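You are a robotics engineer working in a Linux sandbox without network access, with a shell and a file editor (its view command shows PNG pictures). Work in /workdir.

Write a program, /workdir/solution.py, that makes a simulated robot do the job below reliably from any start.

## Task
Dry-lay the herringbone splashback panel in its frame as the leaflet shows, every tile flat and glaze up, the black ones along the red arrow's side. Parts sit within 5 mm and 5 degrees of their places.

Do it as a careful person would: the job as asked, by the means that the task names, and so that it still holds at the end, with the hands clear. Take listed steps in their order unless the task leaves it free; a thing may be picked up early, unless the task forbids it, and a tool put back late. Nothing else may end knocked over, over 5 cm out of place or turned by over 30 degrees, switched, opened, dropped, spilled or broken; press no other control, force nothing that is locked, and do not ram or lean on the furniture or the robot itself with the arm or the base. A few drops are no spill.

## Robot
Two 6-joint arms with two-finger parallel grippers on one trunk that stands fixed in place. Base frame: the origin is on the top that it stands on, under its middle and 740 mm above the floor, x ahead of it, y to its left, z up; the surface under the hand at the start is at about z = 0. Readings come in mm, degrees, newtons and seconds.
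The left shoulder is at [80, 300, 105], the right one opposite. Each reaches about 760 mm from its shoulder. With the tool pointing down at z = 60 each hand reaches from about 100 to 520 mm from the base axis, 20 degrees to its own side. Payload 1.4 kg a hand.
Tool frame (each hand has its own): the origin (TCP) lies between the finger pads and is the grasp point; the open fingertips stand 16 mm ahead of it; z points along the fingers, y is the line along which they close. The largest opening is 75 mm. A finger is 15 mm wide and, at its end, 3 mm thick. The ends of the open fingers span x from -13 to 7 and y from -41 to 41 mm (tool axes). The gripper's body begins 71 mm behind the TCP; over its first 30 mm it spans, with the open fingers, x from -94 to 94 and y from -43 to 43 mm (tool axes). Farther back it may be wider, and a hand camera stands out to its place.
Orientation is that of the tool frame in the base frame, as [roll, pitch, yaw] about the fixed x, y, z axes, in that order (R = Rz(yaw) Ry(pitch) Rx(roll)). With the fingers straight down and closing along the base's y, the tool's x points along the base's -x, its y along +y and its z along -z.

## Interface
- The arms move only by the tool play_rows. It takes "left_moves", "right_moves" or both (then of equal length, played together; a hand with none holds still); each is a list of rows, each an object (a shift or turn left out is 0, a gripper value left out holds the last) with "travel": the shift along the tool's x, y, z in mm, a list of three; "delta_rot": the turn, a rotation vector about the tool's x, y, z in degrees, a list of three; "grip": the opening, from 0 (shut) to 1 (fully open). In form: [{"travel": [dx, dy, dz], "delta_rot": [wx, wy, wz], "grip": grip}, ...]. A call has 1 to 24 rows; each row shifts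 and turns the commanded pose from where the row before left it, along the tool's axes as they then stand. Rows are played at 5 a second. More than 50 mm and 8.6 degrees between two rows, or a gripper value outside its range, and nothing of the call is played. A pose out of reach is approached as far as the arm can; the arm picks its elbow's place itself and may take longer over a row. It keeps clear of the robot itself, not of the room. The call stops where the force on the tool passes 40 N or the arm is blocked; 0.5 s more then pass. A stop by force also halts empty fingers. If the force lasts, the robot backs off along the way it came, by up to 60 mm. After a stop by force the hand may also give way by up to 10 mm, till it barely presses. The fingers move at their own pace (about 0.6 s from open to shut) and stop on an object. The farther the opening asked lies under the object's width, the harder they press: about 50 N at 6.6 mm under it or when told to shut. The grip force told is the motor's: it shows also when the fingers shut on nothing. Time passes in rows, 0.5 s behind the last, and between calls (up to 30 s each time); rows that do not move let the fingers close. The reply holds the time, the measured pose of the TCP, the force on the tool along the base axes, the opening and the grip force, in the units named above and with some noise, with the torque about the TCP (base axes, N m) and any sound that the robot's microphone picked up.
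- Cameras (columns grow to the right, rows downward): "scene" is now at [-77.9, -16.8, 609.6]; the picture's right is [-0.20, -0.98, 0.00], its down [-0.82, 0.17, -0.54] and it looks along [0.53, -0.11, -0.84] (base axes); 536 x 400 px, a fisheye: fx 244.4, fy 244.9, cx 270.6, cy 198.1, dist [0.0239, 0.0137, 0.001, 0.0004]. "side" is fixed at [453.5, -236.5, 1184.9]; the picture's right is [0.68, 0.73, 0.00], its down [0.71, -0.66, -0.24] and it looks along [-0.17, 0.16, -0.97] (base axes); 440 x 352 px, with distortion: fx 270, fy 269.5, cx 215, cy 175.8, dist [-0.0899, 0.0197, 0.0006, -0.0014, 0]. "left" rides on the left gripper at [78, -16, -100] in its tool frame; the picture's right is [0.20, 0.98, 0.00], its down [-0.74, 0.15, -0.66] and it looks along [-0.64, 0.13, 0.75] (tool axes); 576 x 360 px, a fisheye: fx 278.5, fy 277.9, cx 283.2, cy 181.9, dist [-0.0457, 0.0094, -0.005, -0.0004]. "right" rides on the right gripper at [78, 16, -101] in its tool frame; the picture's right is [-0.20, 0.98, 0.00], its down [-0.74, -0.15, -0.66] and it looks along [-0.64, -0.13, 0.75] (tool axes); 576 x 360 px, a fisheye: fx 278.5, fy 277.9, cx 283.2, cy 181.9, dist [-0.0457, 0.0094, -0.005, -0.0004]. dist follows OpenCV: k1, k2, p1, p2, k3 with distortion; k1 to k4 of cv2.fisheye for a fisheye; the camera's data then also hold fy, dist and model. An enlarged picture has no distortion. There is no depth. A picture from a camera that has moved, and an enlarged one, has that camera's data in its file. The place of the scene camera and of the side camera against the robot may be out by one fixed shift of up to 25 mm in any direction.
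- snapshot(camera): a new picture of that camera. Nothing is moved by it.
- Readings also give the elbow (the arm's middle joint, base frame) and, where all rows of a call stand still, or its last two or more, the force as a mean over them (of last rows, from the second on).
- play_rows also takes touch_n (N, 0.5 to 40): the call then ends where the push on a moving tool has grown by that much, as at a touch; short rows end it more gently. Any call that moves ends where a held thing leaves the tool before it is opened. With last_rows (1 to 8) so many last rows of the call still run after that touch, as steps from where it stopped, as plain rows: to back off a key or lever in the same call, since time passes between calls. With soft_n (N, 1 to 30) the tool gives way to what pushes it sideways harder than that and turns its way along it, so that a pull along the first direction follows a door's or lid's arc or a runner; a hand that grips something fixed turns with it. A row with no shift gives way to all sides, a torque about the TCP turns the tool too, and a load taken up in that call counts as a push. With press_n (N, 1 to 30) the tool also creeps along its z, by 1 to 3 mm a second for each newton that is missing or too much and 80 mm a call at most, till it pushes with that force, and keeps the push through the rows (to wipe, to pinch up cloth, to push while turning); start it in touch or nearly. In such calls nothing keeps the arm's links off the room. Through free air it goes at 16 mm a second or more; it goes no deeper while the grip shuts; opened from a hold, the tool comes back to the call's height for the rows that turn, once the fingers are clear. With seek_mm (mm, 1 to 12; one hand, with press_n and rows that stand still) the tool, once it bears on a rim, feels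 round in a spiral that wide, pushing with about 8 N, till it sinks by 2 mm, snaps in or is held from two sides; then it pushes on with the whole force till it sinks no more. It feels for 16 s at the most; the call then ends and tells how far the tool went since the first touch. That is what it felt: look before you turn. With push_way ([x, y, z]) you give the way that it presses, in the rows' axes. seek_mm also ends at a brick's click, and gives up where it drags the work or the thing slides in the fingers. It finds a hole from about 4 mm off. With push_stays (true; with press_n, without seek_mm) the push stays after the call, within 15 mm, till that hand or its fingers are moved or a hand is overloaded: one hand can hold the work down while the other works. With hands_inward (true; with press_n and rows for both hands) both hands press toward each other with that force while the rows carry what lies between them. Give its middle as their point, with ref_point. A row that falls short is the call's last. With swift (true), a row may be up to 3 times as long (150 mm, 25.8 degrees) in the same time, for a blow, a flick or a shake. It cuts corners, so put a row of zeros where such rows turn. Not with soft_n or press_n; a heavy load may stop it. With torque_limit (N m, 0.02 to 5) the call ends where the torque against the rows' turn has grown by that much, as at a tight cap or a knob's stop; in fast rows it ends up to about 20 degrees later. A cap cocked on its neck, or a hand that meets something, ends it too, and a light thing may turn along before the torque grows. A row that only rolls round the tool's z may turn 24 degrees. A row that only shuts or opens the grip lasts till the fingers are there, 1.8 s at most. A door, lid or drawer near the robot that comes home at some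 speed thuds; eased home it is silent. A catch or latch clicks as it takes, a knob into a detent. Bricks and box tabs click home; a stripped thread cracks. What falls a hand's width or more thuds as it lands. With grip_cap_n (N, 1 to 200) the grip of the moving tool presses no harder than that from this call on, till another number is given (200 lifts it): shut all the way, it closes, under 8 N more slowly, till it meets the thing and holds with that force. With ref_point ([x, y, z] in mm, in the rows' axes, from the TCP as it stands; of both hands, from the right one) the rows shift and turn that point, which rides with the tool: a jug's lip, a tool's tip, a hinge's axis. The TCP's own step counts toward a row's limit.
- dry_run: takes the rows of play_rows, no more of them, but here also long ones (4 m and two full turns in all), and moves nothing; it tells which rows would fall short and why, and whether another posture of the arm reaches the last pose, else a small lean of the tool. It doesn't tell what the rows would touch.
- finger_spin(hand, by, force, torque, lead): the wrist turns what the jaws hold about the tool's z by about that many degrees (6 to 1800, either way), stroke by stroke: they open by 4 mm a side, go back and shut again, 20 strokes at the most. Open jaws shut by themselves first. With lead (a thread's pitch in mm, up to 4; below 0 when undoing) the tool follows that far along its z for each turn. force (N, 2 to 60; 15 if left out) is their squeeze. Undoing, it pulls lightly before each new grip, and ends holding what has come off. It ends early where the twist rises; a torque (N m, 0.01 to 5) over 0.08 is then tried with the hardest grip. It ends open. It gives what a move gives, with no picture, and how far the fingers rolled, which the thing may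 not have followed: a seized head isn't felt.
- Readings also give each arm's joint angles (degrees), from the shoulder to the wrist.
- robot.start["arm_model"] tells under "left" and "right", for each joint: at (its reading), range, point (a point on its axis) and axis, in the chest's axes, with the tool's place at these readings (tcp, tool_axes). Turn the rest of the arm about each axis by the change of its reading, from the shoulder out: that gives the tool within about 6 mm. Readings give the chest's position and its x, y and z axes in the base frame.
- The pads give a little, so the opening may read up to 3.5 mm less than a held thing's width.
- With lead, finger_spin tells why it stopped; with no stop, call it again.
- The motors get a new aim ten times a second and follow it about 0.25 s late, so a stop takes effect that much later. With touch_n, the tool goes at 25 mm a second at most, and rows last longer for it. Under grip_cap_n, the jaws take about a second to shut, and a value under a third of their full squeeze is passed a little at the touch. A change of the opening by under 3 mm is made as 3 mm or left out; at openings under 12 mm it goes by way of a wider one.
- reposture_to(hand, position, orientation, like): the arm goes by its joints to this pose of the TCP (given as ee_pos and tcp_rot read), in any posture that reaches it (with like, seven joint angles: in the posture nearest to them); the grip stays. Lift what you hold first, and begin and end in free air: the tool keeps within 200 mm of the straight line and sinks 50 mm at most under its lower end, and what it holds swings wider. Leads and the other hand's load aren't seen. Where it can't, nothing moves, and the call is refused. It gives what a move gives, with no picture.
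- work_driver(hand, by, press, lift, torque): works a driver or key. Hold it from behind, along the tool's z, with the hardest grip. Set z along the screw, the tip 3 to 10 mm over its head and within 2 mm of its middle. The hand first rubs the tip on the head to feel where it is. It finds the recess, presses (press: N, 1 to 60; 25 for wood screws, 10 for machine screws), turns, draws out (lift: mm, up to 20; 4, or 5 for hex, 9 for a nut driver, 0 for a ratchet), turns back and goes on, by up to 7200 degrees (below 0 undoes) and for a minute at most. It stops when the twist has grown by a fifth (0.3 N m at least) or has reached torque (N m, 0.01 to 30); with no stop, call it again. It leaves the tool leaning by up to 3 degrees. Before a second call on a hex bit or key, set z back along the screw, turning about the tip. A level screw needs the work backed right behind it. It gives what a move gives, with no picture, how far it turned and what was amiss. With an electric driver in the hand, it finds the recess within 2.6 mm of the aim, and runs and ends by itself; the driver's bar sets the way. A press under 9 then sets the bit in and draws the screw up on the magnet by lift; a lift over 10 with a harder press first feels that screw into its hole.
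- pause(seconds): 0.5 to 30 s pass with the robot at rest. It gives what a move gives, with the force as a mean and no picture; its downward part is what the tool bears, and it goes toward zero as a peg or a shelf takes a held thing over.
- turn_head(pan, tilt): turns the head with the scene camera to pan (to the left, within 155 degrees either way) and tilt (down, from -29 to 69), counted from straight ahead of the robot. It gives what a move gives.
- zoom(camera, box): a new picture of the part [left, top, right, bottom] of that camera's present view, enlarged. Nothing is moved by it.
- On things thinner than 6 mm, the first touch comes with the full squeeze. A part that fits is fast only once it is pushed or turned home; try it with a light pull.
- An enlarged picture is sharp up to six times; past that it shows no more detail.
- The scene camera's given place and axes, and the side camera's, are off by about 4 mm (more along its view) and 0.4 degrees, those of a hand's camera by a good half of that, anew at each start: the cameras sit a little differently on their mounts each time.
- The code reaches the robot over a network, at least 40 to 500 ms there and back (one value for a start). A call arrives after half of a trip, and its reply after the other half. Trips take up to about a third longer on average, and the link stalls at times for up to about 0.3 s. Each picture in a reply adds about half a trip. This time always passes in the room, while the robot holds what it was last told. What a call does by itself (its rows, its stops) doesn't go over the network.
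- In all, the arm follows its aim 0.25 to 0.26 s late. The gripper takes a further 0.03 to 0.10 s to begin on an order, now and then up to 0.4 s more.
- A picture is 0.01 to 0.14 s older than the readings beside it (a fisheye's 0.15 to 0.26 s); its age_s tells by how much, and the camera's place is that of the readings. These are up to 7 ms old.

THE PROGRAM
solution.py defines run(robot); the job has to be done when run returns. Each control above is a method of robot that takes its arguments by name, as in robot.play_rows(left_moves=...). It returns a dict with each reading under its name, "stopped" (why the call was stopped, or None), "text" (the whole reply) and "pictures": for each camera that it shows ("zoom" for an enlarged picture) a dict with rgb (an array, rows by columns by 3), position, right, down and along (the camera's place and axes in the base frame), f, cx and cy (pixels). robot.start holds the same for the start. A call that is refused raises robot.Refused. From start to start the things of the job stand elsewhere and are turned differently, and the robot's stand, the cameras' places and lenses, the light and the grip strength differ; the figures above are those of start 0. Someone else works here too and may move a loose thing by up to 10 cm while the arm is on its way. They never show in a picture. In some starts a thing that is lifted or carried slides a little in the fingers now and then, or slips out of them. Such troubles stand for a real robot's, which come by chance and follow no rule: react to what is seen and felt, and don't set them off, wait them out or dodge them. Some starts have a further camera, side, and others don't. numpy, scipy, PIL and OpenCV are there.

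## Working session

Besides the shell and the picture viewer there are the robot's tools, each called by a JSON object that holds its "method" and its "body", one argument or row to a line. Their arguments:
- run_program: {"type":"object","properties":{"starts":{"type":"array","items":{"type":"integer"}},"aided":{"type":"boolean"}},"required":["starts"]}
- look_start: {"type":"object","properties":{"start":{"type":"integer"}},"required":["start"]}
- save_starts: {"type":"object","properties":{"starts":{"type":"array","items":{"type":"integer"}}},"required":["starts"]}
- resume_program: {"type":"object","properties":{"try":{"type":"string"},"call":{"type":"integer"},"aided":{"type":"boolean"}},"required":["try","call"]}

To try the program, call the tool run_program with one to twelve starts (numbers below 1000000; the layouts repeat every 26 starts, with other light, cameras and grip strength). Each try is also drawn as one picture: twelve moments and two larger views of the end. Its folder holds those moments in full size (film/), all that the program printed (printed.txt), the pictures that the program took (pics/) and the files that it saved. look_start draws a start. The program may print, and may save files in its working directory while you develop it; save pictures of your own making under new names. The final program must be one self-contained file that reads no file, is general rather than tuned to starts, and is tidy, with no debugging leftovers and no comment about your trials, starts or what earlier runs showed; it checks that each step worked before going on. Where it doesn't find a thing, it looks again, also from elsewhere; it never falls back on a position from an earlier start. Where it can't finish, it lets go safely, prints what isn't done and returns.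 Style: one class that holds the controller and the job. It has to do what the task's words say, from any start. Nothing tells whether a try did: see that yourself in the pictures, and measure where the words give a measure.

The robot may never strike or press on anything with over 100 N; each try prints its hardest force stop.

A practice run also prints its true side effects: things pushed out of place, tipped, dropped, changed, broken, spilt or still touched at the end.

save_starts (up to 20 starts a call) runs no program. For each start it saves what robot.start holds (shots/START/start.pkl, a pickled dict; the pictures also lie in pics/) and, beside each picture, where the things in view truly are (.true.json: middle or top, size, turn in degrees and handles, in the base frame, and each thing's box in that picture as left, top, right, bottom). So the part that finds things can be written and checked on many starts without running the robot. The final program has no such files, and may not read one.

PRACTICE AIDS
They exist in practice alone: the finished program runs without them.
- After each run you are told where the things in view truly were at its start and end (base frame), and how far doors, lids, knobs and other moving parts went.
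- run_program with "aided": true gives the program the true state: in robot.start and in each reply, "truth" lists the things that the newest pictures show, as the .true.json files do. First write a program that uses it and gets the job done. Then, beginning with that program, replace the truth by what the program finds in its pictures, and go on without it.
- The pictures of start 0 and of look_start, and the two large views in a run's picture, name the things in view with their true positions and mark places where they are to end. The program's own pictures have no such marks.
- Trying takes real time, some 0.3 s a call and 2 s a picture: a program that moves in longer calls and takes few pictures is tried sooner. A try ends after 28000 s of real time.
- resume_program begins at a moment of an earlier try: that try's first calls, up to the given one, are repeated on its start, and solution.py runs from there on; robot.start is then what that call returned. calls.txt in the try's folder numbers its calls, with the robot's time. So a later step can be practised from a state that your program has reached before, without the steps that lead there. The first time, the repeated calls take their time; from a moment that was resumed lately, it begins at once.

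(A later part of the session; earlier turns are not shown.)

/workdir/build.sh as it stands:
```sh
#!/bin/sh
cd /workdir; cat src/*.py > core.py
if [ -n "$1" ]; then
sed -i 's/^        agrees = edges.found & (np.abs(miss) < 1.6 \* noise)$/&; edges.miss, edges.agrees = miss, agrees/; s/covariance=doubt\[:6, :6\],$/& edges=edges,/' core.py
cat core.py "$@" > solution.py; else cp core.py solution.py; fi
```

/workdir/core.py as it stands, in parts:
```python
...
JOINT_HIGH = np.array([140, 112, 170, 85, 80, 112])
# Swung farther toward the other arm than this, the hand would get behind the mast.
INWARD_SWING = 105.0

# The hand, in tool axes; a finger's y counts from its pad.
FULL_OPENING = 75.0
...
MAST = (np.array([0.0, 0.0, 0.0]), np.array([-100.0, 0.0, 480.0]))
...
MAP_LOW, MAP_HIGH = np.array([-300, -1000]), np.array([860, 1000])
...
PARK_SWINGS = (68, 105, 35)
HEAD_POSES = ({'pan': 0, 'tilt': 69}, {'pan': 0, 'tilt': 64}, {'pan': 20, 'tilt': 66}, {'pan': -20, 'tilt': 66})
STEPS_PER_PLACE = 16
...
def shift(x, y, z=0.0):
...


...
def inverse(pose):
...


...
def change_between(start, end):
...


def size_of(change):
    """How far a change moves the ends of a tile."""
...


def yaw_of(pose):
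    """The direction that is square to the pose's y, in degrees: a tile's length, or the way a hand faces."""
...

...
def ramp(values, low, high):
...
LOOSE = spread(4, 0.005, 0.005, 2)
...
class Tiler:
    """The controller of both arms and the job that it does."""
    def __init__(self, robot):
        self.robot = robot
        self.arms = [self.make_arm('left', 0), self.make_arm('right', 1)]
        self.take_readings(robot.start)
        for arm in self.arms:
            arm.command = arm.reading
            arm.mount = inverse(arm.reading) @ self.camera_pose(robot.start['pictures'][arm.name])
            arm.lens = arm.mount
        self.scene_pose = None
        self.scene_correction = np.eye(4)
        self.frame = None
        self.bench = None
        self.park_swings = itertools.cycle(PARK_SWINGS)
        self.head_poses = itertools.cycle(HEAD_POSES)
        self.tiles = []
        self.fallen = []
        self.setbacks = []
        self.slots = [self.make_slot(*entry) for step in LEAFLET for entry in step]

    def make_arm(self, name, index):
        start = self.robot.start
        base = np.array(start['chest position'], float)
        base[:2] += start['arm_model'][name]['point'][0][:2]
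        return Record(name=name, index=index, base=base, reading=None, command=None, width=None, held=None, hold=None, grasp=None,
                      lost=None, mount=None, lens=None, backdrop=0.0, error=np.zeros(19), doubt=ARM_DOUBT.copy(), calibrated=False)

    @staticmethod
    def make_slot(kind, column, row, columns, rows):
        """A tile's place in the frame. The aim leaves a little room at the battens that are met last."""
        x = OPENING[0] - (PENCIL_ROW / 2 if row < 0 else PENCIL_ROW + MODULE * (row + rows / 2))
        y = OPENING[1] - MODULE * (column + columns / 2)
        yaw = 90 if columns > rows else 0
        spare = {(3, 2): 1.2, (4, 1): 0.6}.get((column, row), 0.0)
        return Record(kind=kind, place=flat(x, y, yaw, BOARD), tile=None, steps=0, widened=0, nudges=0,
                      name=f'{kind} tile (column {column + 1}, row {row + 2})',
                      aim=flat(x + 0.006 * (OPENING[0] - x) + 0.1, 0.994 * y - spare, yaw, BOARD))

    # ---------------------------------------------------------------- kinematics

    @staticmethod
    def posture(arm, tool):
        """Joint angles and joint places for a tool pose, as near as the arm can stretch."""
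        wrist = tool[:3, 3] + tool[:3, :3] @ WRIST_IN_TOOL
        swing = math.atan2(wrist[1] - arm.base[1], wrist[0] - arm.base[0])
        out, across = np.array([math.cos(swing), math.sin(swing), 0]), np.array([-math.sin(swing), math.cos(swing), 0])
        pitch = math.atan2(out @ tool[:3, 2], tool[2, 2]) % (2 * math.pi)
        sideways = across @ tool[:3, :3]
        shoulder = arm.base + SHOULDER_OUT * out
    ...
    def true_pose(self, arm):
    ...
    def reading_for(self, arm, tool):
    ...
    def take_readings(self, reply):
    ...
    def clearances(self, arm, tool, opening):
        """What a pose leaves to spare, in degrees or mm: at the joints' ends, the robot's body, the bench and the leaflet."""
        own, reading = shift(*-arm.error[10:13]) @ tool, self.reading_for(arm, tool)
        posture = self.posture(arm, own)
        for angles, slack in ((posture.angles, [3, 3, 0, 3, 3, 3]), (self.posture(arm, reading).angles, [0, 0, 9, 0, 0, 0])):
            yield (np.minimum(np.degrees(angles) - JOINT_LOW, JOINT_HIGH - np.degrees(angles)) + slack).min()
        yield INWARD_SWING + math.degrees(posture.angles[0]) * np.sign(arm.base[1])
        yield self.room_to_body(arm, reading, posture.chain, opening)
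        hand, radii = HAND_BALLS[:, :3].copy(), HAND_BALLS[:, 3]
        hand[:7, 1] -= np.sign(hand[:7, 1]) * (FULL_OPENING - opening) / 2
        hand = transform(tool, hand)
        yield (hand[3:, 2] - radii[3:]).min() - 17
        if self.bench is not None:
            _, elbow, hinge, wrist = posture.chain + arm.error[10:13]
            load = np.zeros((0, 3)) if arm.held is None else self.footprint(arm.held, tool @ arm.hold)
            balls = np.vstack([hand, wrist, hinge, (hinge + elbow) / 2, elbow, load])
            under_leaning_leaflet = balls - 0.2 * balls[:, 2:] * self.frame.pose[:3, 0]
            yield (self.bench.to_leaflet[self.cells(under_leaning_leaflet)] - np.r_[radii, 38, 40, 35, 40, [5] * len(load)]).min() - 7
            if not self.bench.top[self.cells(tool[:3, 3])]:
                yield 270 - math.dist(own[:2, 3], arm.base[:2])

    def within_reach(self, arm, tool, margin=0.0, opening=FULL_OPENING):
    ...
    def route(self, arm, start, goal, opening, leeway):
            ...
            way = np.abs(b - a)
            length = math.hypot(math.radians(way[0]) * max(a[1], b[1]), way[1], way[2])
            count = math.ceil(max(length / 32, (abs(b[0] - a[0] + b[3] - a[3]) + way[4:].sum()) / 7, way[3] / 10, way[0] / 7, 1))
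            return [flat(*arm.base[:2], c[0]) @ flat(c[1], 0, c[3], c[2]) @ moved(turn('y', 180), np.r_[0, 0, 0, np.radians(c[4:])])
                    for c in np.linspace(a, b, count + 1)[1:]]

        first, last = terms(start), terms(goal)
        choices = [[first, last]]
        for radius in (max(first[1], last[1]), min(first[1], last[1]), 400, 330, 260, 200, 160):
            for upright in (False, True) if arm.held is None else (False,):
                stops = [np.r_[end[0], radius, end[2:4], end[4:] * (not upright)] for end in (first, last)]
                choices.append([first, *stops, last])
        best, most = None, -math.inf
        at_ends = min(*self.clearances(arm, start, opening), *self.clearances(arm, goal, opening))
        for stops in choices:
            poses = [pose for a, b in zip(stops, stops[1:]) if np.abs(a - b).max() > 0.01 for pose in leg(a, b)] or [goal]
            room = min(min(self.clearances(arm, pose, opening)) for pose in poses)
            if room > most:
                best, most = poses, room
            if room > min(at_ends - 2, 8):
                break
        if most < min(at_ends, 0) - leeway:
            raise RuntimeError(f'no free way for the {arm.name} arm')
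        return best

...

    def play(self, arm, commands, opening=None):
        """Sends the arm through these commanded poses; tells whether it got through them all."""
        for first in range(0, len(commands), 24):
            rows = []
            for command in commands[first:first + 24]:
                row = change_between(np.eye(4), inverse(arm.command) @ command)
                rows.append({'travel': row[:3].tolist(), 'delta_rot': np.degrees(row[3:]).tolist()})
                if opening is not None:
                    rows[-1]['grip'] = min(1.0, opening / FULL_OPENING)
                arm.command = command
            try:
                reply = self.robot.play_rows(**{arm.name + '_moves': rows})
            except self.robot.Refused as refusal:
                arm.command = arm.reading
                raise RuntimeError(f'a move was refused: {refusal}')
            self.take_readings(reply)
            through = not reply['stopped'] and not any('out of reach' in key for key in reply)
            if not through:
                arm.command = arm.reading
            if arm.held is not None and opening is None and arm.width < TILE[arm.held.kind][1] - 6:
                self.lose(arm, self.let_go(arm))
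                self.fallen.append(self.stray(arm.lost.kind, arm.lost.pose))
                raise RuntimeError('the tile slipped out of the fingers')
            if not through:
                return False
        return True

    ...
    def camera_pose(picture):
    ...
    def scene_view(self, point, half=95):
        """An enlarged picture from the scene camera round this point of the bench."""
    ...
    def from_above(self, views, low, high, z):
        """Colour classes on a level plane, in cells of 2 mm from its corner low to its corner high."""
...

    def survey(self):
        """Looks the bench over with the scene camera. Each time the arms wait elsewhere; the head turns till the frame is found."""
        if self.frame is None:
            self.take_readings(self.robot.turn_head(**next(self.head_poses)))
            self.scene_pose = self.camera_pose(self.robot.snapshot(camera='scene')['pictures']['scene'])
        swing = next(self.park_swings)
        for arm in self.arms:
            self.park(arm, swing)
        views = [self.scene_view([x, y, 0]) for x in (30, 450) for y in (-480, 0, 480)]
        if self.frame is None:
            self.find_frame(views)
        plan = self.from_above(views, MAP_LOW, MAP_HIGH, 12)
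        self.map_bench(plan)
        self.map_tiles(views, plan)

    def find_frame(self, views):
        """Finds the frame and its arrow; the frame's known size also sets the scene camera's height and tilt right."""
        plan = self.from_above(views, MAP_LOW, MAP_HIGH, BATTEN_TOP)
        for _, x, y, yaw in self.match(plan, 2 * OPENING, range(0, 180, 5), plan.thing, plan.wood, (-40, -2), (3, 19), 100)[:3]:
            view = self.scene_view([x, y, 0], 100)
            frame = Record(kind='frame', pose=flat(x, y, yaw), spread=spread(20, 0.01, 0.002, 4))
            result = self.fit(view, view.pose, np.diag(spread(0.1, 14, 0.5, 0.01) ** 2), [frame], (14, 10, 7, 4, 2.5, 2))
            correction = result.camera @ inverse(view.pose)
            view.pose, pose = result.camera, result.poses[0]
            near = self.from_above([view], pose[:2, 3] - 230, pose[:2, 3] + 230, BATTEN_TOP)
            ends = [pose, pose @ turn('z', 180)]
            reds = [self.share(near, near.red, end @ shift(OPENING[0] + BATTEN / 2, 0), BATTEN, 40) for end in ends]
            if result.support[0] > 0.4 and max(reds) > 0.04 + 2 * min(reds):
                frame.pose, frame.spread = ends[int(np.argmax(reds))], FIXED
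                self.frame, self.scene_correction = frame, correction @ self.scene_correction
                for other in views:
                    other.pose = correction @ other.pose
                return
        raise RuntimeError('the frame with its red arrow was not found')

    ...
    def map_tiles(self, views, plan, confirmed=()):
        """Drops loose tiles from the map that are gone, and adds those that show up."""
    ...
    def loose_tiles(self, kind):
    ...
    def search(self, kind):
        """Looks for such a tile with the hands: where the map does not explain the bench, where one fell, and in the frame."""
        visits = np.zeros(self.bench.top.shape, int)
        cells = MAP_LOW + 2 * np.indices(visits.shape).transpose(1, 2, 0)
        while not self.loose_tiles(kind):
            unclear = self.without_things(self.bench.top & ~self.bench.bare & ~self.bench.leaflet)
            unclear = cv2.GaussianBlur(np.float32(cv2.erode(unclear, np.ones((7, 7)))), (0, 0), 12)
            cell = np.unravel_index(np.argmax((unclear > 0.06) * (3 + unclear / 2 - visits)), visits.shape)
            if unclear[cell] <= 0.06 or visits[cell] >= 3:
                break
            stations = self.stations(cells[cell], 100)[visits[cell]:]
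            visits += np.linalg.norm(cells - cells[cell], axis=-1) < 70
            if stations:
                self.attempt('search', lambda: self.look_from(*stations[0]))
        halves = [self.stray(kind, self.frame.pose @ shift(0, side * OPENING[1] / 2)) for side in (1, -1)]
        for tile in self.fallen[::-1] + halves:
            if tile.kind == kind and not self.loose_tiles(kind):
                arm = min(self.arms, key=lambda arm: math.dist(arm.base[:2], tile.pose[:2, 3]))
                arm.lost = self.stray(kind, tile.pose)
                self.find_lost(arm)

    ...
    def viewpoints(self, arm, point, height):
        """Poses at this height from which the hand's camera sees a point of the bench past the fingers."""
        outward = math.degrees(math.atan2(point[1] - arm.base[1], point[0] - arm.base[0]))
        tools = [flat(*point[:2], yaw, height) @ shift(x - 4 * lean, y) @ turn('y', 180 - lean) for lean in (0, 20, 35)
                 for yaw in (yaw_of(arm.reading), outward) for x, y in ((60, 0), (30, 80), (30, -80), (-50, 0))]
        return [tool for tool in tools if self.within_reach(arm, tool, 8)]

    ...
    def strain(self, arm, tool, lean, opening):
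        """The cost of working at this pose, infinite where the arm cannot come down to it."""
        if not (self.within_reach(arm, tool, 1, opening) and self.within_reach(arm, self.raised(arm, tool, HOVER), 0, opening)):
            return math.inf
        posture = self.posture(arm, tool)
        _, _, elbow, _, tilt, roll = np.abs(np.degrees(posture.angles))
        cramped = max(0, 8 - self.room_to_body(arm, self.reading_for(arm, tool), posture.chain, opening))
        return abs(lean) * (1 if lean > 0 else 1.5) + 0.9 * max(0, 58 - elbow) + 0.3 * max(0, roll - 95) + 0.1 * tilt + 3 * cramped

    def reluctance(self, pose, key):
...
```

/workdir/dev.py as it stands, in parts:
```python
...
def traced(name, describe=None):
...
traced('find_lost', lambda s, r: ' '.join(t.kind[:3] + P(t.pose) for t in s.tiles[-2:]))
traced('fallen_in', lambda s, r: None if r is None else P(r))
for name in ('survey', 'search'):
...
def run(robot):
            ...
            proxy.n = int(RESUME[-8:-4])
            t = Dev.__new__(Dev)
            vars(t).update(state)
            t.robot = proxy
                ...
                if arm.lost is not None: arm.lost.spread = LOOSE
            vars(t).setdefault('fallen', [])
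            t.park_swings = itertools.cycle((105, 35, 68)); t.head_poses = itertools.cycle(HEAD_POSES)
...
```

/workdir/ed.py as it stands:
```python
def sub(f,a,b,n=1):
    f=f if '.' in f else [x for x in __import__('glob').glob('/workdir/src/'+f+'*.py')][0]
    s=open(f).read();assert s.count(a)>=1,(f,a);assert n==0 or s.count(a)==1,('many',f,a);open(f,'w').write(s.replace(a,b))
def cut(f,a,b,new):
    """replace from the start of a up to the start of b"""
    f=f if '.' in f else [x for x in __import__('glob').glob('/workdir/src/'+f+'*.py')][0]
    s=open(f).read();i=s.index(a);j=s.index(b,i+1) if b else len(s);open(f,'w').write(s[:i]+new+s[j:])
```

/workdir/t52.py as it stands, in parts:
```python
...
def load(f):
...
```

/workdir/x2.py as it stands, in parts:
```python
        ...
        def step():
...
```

View /workdir/pics/z.png

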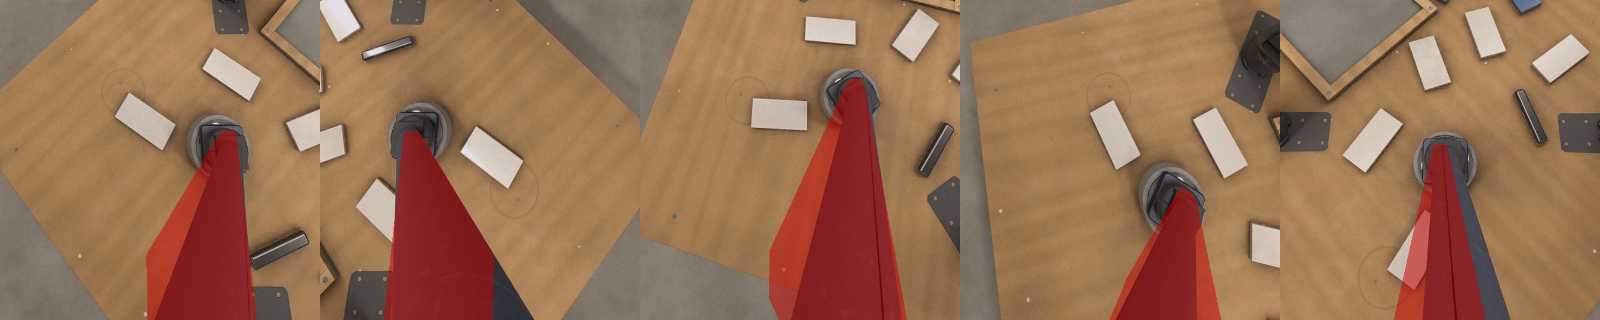

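```bash
cd /workdir && python - <<'E'
from ed import *
sub('a', """# Swung farther toward the other arm than this, the hand would get behind the mast.
INWARD_SWING = 105.0
""", """# Swung this far toward the other arm, the hand is at the mast.
MAST_SWING = 100.0
""")
sub('a', "HEAD_POSES = ({'pan': 0, 'tilt': 69}, {'pan': 0, 'tilt': 64}, {'pan': 20, 'tilt': 66}, {'pan': -20, 'tilt': 66})", "HEAD_POSES = ((0, 69), (0, 64), (20, 66), (-20, 66))")
sub('a', "        self.scene_pose = None\n", "        self.head_pose = self.scene_pose = None\n")
sub('b', """        yield INWARD_SWING + math.degrees(posture.angles[0]) * np.sign(arm.base[1])
""", "")
sub('b', """    @staticmethod
    def cells(points):""", """    def past_mast(self, arm, tool):
        \"\"\"By how many degrees the arm has to swing past the mast for this pose; below zero in front of it.\"\"\"
        return -math.degrees(self.posture(arm, tool).angles[0]) * np.sign(arm.base[1]) - MAST_SWING

    def clears_mast(self, arm, poses):
        \"\"\"Asks the robot whether the arm would get through these poses even if, but for the ends, they lay nearer to the mast.\"\"\"
        commands = []
        for pose in poses[::-math.ceil(len(poses) / 24)][::-1]:
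            to_end = min(size_of(change_between(pose, end)) for end in (self.true_pose(arm), poses[-1]))
            nearer = min(8.0, 0.2 * to_end) * ramp(self.past_mast(arm, pose), -40, -20)
            commands.append(shift(0, -math.copysign(nearer, arm.base[1])) @ self.reading_for(arm, pose))
        try:
            return not any('fall short' in key for key in self.robot.dry_run(**self.rows(arm, commands)))
        except self.robot.Refused:
            return False

    @staticmethod
    def cells(points):""")
sub('b', """        best, most = None, -math.inf
""", """        by_mast = max(self.past_mast(arm, start), self.past_mast(arm, goal)) > -10
        if by_mast:
            # Turned sideways, the hand needs the least room there.
            for radius, facing in itertools.product((190, 165), (80, -80)):
                choices.append([first, *(np.r_[end[0], radius, max(end[2], 100), facing, end[4:]] for end in (first, last)), last])
        best, most = None, -math.inf
""")
sub('b', """            if room > most:
                best, most = poses, room
""", """            if by_mast and room > most and not self.clears_mast(arm, poses):
                room -= 100
            if room > most:
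                best, most = poses, room
""")
sub('b', "400, 330, 260, 200, 160):", "400, 330, 260, 200, 160, 140):")
sub('b', """    def play(self, arm, commands, opening=None):
        \"\"\"Sends the arm through these commanded poses; tells whether it got through them all.\"\"\"
        for first in range(0, len(commands), 24):
            rows = []
            for command in commands[first:first + 24]:
                row = change_between(np.eye(4), inverse(arm.command) @ command)
                rows.append({'travel': row[:3].tolist(), 'delta_rot': np.degrees(row[3:]).tolist()})
                if opening is not None:
                    rows[-1]['grip'] = min(1.0, opening / FULL_OPENING)
                arm.command = command
            try:
                reply = self.robot.play_rows(**{arm.name + '_moves': rows})
""", """    @staticmethod
    def rows(arm, commands, opening=None):
        \"\"\"The rows that lead from the arm's present command through these.\"\"\"
        steps = [change_between(np.eye(4), inverse(before) @ after) for before, after in zip([arm.command] + commands, commands)]
        grip = {} if opening is None else {'grip': min(1.0, opening / FULL_OPENING)}
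        return {arm.name + '_moves': [{'travel': step[:3].tolist(), 'delta_rot': np.degrees(step[3:]).tolist(), **grip} for step in steps]}

    def play(self, arm, commands, opening=None):
        \"\"\"Sends the arm through these commanded poses; tells whether it got through them all.\"\"\"
        for first in range(0, len(commands), 24):
            part = commands[first:first + 24]
            try:
                reply = self.robot.play_rows(**self.rows(arm, part, opening))
""")
sub('b', """            if not through:
                arm.command = arm.reading
            if arm.held""", """            arm.command = part[-1] if through else arm.reading
            if arm.held""")
sub('d', """    def survey(self):
        \"\"\"Looks the bench over with the scene camera. Each time the arms wait elsewhere; the head turns till the frame is found.\"\"\"
        if self.frame is None:
            self.take_readings(self.robot.turn_head(**next(self.head_poses)))
            self.scene_pose = self.camera_pose(self.robot.snapshot(camera='scene')['pictures']['scene'])
""", """    def aim_head(self, pan, tilt):
        self.take_readings(self.robot.turn_head(pan=pan, tilt=tilt))
        self.scene_pose = self.camera_pose(self.robot.snapshot(camera='scene')['pictures']['scene'])

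    def survey(self):
        \"\"\"Looks the bench over with the scene camera. Each time the arms wait elsewhere; so does the head till the frame is found.\"\"\"
        if self.frame is None:
            self.head_pose = next(self.head_poses)
        self.aim_head(*self.head_pose)
""")
sub('d', """    def find_frame(self, views):""", """    def look_behind_mast(self):
        \"\"\"Turns the head to either side, from where its camera sees what the mast hides.\"\"\"
        for pan in (90, -90):
            self.aim_head(pan, 69)
            view = self.scene_view(MAST[1] * [1, 1, 0])
            plan = self.from_above([view], MAP_LOW, MAP_HIGH, 12)
            self.map_tiles([view], plan)
            self.bench.bare |= plan.wood > 0.5

    def find_frame(self, views):""")
sub('d', """        \"\"\"Looks for such a tile with the hands: where the map does not explain the bench, where one fell, and in the frame.\"\"\"
""", """        \"\"\"Looks for such a tile behind the mast, then with the hands: where the bench is unclear, where one fell, and in the frame.\"\"\"
        if not self.loose_tiles(kind):
            self.look_behind_mast()
""")
sub('d', "        return [tool for tool in tools if self.within_reach(arm, tool, 8)]", "        return [tool for tool in tools if self.within_reach(arm, tool, 8) and self.past_mast(arm, tool) < -3]")
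sub('e', """        return abs(lean) * (1 if lean > 0 else 1.5) + 0.9 * max(0, 58 - elbow) + 0.3 * max(0, roll - 95) + 0.1 * tilt + 3 * cramped
""", """        return (abs(lean) * (1 if lean > 0 else 1.5) + 0.9 * max(0, 58 - elbow) + 0.3 * max(0, roll - 95) + 0.1 * tilt + 3 * cramped
                + 15 * ramp(self.past_mast(arm, tool), -3, 5))
""")
E
./build.sh; awk 'length>140{print FILENAME": "FNR": "$0}' src/*.py; grep -n "INWARD" src/*.py dev.py; python - <<'E'
import pickle
from core import *
from t52 import load
st,start,out=pickle.load(open('runs/038_start24/pans.pkl','rb'))
t=Tiler.__new__(Tiler);vars(t).update(st)
for tile in t.tiles: tile.spread=LOOSE
def show(): print(len(t.tiles),[(x.kind,x.pose[:2,3].round().tolist(),round(yaw_of(x.pose))) for x in t.tiles if x.pose[0,3]<260])
show()
for v in out[:2]:
    t.map_tiles([v],t.from_above([v],MAP_LOW,MAP_HIGH,12));show()
E
```

```text
15 [('white', [186.0, 19.0], 19), ('white', [196.0, -224.0], 127), ('white', [250.0, -85.0], 16), ('white', [42.0, 112.0], 145), ('black', [84.0, -161.0], 20)]
16 [('white', [186.0, 19.0], 19), ('white', [196.0, -224.0], 127), ('white', [250.0, -85.0], 16), ('white', [42.0, 112.0], 145), ('black', [84.0, -161.0], 20), ('white', [-131.0, 30.0], 147)]
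16 [('white', [186.0, 19.0], 19), ('white', [196.0, -224.0], 127), ('white', [250.0, -85.0], 16), ('white', [42.0, 112.0], 145), ('black', [84.0, -161.0], 20), ('white', [-131.0, 30.0], 147)]
```

```bash
cd /workdir && python - <<'E'
s=open('dev.py').read()
s=s.replace("traced('fallen_in'","traced('clears_mast', lambda s, r: r)\ntraced('look_behind_mast', lambda s, r: len(s.tiles))\ntraced('fallen_in'")
s=s.replace("            vars(t).setdefault('fallen', [])","            vars(t).setdefault('fallen', []); vars(t).setdefault('head_pose', (0, 69))")
open('dev.py','w').write(s)
E
./build.sh dev.py && python -c "import solution"
```

```text
(no output)
```

{"method": "run_program", "body": {
  "starts": [24,50,76,102,53,63],
  "aided": true
}}

```text
start 24: the program ran to its end; ended at 1360 s after 875 calls; force stops 0; side effects: none; picture: runs/041_start24/film.png
truly, at the start (base frame, mm): black pencil tile middle [442.0, 102.0, 8.0], turned 71.0 degrees; black pencil tile middle [87.0, -150.0, 8.0], turned 20.0 degrees; black pencil tile middle [657.0, 628.0, 8.0], turned -75.0 degrees; square blue tile middle [330.0, -161.0, 6.0], turned -152.0 degrees; white tile middle [190.0, 28.0, 6.0], turned 19.0 degrees; white tile middle [255.0, -77.0, 6.0], turned 16.0 degrees; square blue tile middle [355.0, 4.0, 6.0], turned 56.0 degrees; green tile middle [606.0, 416.0, 6.0], turned -55.0 degrees; green tile middle [556.0, 195.0, 6.0], turned -142.0 degrees; green tile middle [465.0, 726.0, 6.0], turned -44.0 degrees; green tile middle [524.0, 524.0, 6.0], turned -31.0 degrees; white tile middle [-125.0, 38.0, 6.0], turned 147.0 degrees; white tile middle [200.0, -217.0, 6.0], turned 127.0 degrees; white tile middle [44.0, 121.0, 6.0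], turned -35.0 degrees; square blue tile middle [746.0, 375.0, 6.0], turned -107.0 degrees; square blue tile middle [618.0, 280.0, 6.0], turned -129.0 degrees
truly, at the end (base frame, mm): black pencil tile middle [480.0, 233.0, 17.0], turned 45.0 degrees; black pencil tile middle [407.0, 160.0, 17.0], turned 45.0 degrees; black pencil tile middle [333.0, 87.0, 17.0], turned 45.0 degrees; square blue tile middle [399.0, 204.0, 15.0], turned -45.0 degrees; white tile middle [418.0, 332.0, 15.0], turned 135.0 degrees; white tile middle [418.0, 259.0, 15.0], turned -45.0 degrees; square blue tile middle [473.0, 277.0, 15.0], turned 135.0 degrees; green tile middle [344.0, 368.0, 15.0], turned 45.0 degrees; green tile middle [345.0, 222.0, 15.0], turned -135.0 degrees; green tile middle [198.0, 222.0, 15.0], turned 45.0 degrees; green tile middle [345.0, 296.0, 15.0], turned 45.0 degrees; white tile middle [271.0, 112.0, 15.0], turned 135.0 degrees; white tile middle [271.0, 185.0, 15.0], turned 135.0 degrees; white tile middle [271.0, 258.0, 15.0], turned -45.0 degrees; square blue tile middle [216.0, 167.0, 15.0], turned -45.0 degrees; square blue tile middle [289.0, 313.0, 15.0], turned -45.0 degrees
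The panel is laid.
calls 875 time 1359.7 real 1169 done 17 {}

start 50: the program ran to its end; ended at 1210 s after 818 calls; force stops 0; side effects: none; picture: runs/041_start50/film.png
truly, at the start (base frame, mm): black pencil tile middle [442.0, 102.0, 8.0], turned 71.0 degrees; black pencil tile middle [87.0, -150.0, 8.0], turned 20.0 degrees; black pencil tile middle [657.0, 628.0, 8.0], turned -75.0 degrees; square blue tile middle [330.0, -161.0, 6.0], turned -152.0 degrees; white tile middle [190.0, 28.0, 6.0], turned 19.0 degrees; white tile middle [255.0, -77.0, 6.0], turned 16.0 degrees; square blue tile middle [355.0, 4.0, 6.0], turned 56.0 degrees; green tile middle [606.0, 416.0, 6.0], turned -55.0 degrees; green tile middle [556.0, 195.0, 6.0], turned -142.0 degrees; green tile middle [465.0, 726.0, 6.0], turned -44.0 degrees; green tile middle [524.0, 524.0, 6.0], turned -31.0 degrees; white tile middle [-125.0, 38.0, 6.0], turned 147.0 degrees; white tile middle [200.0, -217.0, 6.0], turned 127.0 degrees; white tile middle [44.0, 121.0, 6.0], turned -35.0 degrees; square blue tile middle [746.0, 375.0, 6.0], turned -107.0 degrees; square blue tile middle [618.0, 280.0, 6.0], turned -129.0 degrees
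truly, at the end (base frame, mm): black pencil tile middle [480.0, 233.0, 17.0], turned 45.0 degrees; black pencil tile middle [407.0, 160.0, 17.0], turned 45.0 degrees; black pencil tile middle [334.0, 87.0, 17.0], turned -135.0 degrees; square blue tile middle [399.0, 204.0, 15.0], turned -45.0 degrees; white tile middle [418.0, 332.0, 15.0], turned 135.0 degrees; white tile middle [417.0, 259.0, 15.0], turned -45.0 degrees; square blue tile middle [473.0, 277.0, 15.0], turned 135.0 degrees; green tile middle [344.0, 369.0, 15.0], turned -135.0 degrees; green tile middle [344.0, 222.0, 15.0], turned -135.0 degrees; green tile middle [197.0, 222.0, 15.0], turned -134.0 degrees; green tile middle [345.0, 296.0, 15.0], turned 45.0 degrees; white tile middle [271.0, 112.0, 15.0], turned 135.0 degrees; white tile middle [271.0, 186.0, 15.0], turned 135.0 degrees; white tile middle [270.0, 259.0, 15.0], turned -44.0 degrees; square blue tile middle [216.0, 167.0, 15.0], turned 45.0 degrees; square blue tile middle [287.0, 315.0, 15.0], turned -45.0 degrees
The panel is laid.
calls 818 time 1209.6 real 1079 done 17 {}

start 76: the program ran to its end; ended at 1279 s after 911 calls; force stops 0; side effects: none; picture: runs/041_start76/film.png
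truly, at the start (base frame, mm): black pencil tile middle [442.0, 102.0, 8.0], turned 71.0 degrees; black pencil tile middle [87.0, -150.0, 8.0], turned 20.0 degrees; black pencil tile middle [657.0, 628.0, 8.0], turned -75.0 degrees; square blue tile middle [330.0, -161.0, 6.0], turned -152.0 degrees; white tile middle [190.0, 28.0, 6.0], turned 19.0 degrees; white tile middle [255.0, -77.0, 6.0], turned 16.0 degrees; square blue tile middle [355.0, 4.0, 6.0], turned 56.0 degrees; green tile middle [606.0, 416.0, 6.0], turned -55.0 degrees; green tile middle [556.0, 195.0, 6.0], turned -142.0 degrees; green tile middle [465.0, 726.0, 6.0], turned -44.0 degrees; green tile middle [524.0, 524.0, 6.0], turned -31.0 degrees; white tile middle [-125.0, 38.0, 6.0], turned 147.0 degrees; white tile middle [200.0, -217.0, 6.0], turned 127.0 degrees; white tile middle [44.0, 121.0, 6.0], turned -35.0 degrees; square blue tile middle [746.0, 375.0, 6.0], turned -107.0 degrees; square blue tile middle [618.0, 280.0, 6.0], turned -129.0 degrees
truly, at the end (base frame, mm): black pencil tile middle [480.0, 233.0, 17.0], turned 45.0 degrees; black pencil tile middle [407.0, 160.0, 17.0], turned 45.0 degrees; black pencil tile middle [333.0, 87.0, 17.0], turned -135.0 degrees; square blue tile middle [399.0, 204.0, 15.0], turned -45.0 degrees; white tile middle [418.0, 332.0, 15.0], turned 135.0 degrees; white tile middle [417.0, 259.0, 15.0], turned -45.0 degrees; square blue tile middle [472.0, 277.0, 15.0], turned 135.0 degrees; green tile middle [345.0, 369.0, 15.0], turned -135.0 degrees; green tile middle [344.0, 222.0, 15.0], turned -135.0 degrees; green tile middle [197.0, 224.0, 15.0], turned -135.0 degrees; green tile middle [345.0, 296.0, 15.0], turned 45.0 degrees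; white tile middle [271.0, 112.0, 15.0], turned 135.0 degrees; white tile middle [271.0, 185.0, 15.0], turned 135.0 degrees; white tile middle [271.0, 260.0, 15.0], turned -45.0 degrees; square blue tile middle [216.0, 167.0, 15.0], turned -45.0 degrees; square blue tile middle [290.0, 314.0, 15.0], turned -45.0 degrees
The panel is laid.
calls 911 time 1278.8 real 1117 done 17 {'the tile slipped out of the fingers': 3}

start 102: the program ran to its end; ended at 1064 s after 913 calls; force stops 0; side effects: none; picture: runs/041_start102/film.png
truly, at the start (base frame, mm): black pencil tile middle [442.0, 102.0, 8.0], turned 71.0 degrees; black pencil tile middle [87.0, -150.0, 8.0], turned 20.0 degrees; black pencil tile middle [657.0, 628.0, 8.0], turned -75.0 degrees; square blue tile middle [330.0, -161.0, 6.0], turned -152.0 degrees; white tile middle [190.0, 28.0, 6.0], turned 19.0 degrees; white tile middle [255.0, -77.0, 6.0], turned 16.0 degrees; square blue tile middle [355.0, 4.0, 6.0], turned 56.0 degrees; green tile middle [606.0, 416.0, 6.0], turned -55.0 degrees; green tile middle [556.0, 195.0, 6.0], turned -142.0 degrees; green tile middle [465.0, 726.0, 6.0], turned -44.0 degrees; green tile middle [524.0, 524.0, 6.0], turned -31.0 degrees; white tile middle [-125.0, 38.0, 6.0], turned 147.0 degrees; white tile middle [200.0, -217.0, 6.0], turned 127.0 degrees; white tile middle [44.0, 121.0, 6.0], turned -35.0 degrees; square blue tile middle [746.0, 375.0, 6.0], turned -107.0 degrees; square blue tile middle [618.0, 280.0, 6.0], turned -129.0 degrees
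truly, at the end (base frame, mm): black pencil tile middle [480.0, 233.0, 17.0], turned 45.0 degrees; black pencil tile middle [407.0, 160.0, 17.0], turned 45.0 degrees; black pencil tile middle [334.0, 87.0, 17.0], turned -135.0 degrees; square blue tile middle [398.0, 203.0, 15.0], turned -45.0 degrees; white tile middle [418.0, 332.0, 15.0], turned -45.0 degrees; white tile middle [417.0, 259.0, 15.0], turned -45.0 degrees; square blue tile middle [472.0, 277.0, 15.0], turned 135.0 degrees; green tile middle [344.0, 369.0, 15.0], turned 45.0 degrees; green tile middle [344.0, 222.0, 15.0], turned -135.0 degrees; green tile middle [197.0, 224.0, 15.0], turned -135.0 degrees; green tile middle [345.0, 296.0, 15.0], turned 45.0 degrees; white tile middle [270.0, 113.0, 15.0], turned 135.0 degrees; white tile middle [271.0, 186.0, 15.0], turned 135.0 degrees; white tile middle [272.0, 260.0, 15.0], turned -45.0 degrees; square blue tile middle [215.0, 167.0, 15.0], turned -135.0 degrees; square blue tile middle [290.0, 314.0, 15.0], turned -45.0 degrees
The panel is laid.
calls 913 time 1063.5 real 983 done 17 {'the tile slipped out of the fingers': 1, 'the fingers did not close on the white tile': 1}

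start 53: the program ran to its end; ended at 900 s after 730 calls; force stops 0; side effects: none; picture: runs/041_start53/film.png
truly, at the start (base frame, mm): black pencil tile middle [453.0, 307.0, 8.0], turned -89.0 degrees; black pencil tile middle [75.0, -143.0, 8.0], turned -162.0 degrees; black pencil tile middle [407.0, 651.0, 8.0], turned 20.0 degrees; square blue tile middle [557.0, 21.0, 6.0], turned -106.0 degrees; white tile middle [520.0, -130.0, 6.0], turned -39.0 degrees; white tile middle [338.0, 83.0, 6.0], turned -6.0 degrees; square blue tile middle [73.0, 124.0, 6.0], turned -165.0 degrees; green tile middle [351.0, 798.0, 6.0], turned 143.0 degrees; green tile middle [344.0, 532.0, 6.0], turned -99.0 degrees; green tile middle [34.0, 668.0, 6.0], turned -39.0 degrees; green tile middle [222.0, 622.0, 6.0], turned 16.0 degrees; white tile middle [373.0, -201.0, 6.0], turned 94.0 degrees; white tile middle [301.0, -57.0, 6.0], turned 160.0 degrees; white tile middle [156.0, -20.0, 6.0], turned -125.0 degrees; square blue tile middle [521.0, 595.0, 6.0], turned -25.0 degrees; square blue tile middle [447.0, 426.0, 6.0], turned -174.0 degrees
truly, at the end (base frame, mm): black pencil tile middle [375.0, 405.0, 17.0], turned 90.0 degrees; black pencil tile middle [375.0, 301.0, 17.0], turned -90.0 degrees; black pencil tile middle [375.0, 198.0, 17.0], turned -90.0 degrees; square blue tile middle [183.0, 326.0, 15.0], turned -90.0 degrees; white tile middle [312.0, 170.0, 15.0], turned 0.0 degrees; white tile middle [209.0, 275.0, 15.0], turned 0.0 degrees; square blue tile middle [338.0, 327.0, 15.0], turned -90.0 degrees; green tile middle [183.0, 404.0, 15.0], turned 90.0 degrees; green tile middle [338.0, 249.0, 15.0], turned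 -90.0 degrees; green tile middle [235.0, 352.0, 15.0], turned -90.0 degrees; green tile middle [287.0, 301.0, 15.0], turned 90.0 degrees; white tile middle [261.0, 223.0, 15.0], turned 0.0 degrees; white tile middle [312.0, 379.0, 15.0], turned 180.0 degrees; white tile middle [261.0, 430.0, 15.0], turned 0.0 degrees; square blue tile middle [235.0, 170.0, 15.0], turned 0.0 degrees; square blue tile middle [338.0, 430.0, 15.0], turned -90.0 degrees
The panel is laid.
calls 730 time 900.3 real 831 done 17 {'the tile slipped out of the fingers': 2, 'the white tile is not where it was': 1}

start 63: the program ran to its end; ended at 1220 s after 812 calls; force stops 0; side effects: none; picture: runs/041_start63/film.png
truly, at the start (base frame, mm): black pencil tile middle [503.0, 270.0, 8.0], turned 130.0 degrees; black pencil tile middle [493.0, -181.0, 8.0], turned 120.0 degrees; black pencil tile middle [228.0, 711.0, 8.0], turned -86.0 degrees; square blue tile middle [323.0, -248.0, 6.0], turned 119.0 degrees; white tile middle [488.0, -37.0, 6.0], turned 1.0 degrees; white tile middle [303.0, -109.0, 6.0], turned 106.0 degrees; square blue tile middle [515.0, 159.0, 6.0], turned 55.0 degrees; green tile middle [355.0, 558.0, 6.0], turned 1.0 degrees; green tile middle [448.0, 488.0, 6.0], turned 0.0 degrees; green tile middle [360.0, 655.0, 6.0], turned 93.0 degrees; green tile middle [237.0, 534.0, 6.0], turned -104.0 degrees; white tile middle [85.0, -136.0, 6.0], turned -132.0 degrees; white tile middle [244.0, 20.0, 6.0], turned 87.0 degrees; white tile middle [118.0, 129.0, 6.0], turned -101.0 degrees; square blue tile middle [501.0, 680.0, 6.0], turned 179.0 degrees; square blue tile middle [472.0, 582.0, 6.0], turned 103.0 degrees
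truly, at the end (base frame, mm): black pencil tile middle [425.0, 355.0, 17.0], turned 90.0 degrees; black pencil tile middle [425.0, 251.0, 17.0], turned -90.0 degrees; black pencil tile middle [425.0, 148.0, 17.0], turned 90.0 degrees; square blue tile middle [323.0, -248.0, 6.0], turned 119.0 degrees; white tile middle [488.0, -37.0, 6.0], turned 1.0 degrees; white tile middle [303.0, -109.0, 6.0], turned 106.0 degrees; square blue tile middle [388.0, 380.0, 15.0], turned -180.0 degrees; green tile middle [394.0, 553.0, 6.0], turned 0.0 degrees; green tile middle [388.0, 198.0, 15.0], turned -90.0 degrees; green tile middle [412.0, 620.0, 13.0], turned 90.0 degrees; green tile middle [335.0, 248.0, 15.0], turned 90.0 degrees; white tile middle [85.0, -136.0, 6.0], turned -132.0 degrees; white tile middle [362.0, 329.0, 15.0], turned -180.0 degrees; white tile middle [311.0, 381.0, 15.0], turned 0.0 degrees; square blue tile middle [501.0, 680.0, 6.0], turned 179.0 degrees; square blue tile middle [388.0, 275.0, 15.0], turned 180.0 degrees
Not done: green tile (column 2, row 4), green tile (column 1, row 5), white tile (column 4, row 4), white tile (column 5, row 3), white tile (column 6, row 2), blue tile (column 3, row 5), blue tile (column 6, row 4), green tile (column 5, row 5)
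calls 812 time 1219.7 real 1281 done 9 {'the fingers did not get down beside the green ': 15, 'the tile slipped out of the fingers': 3}
```

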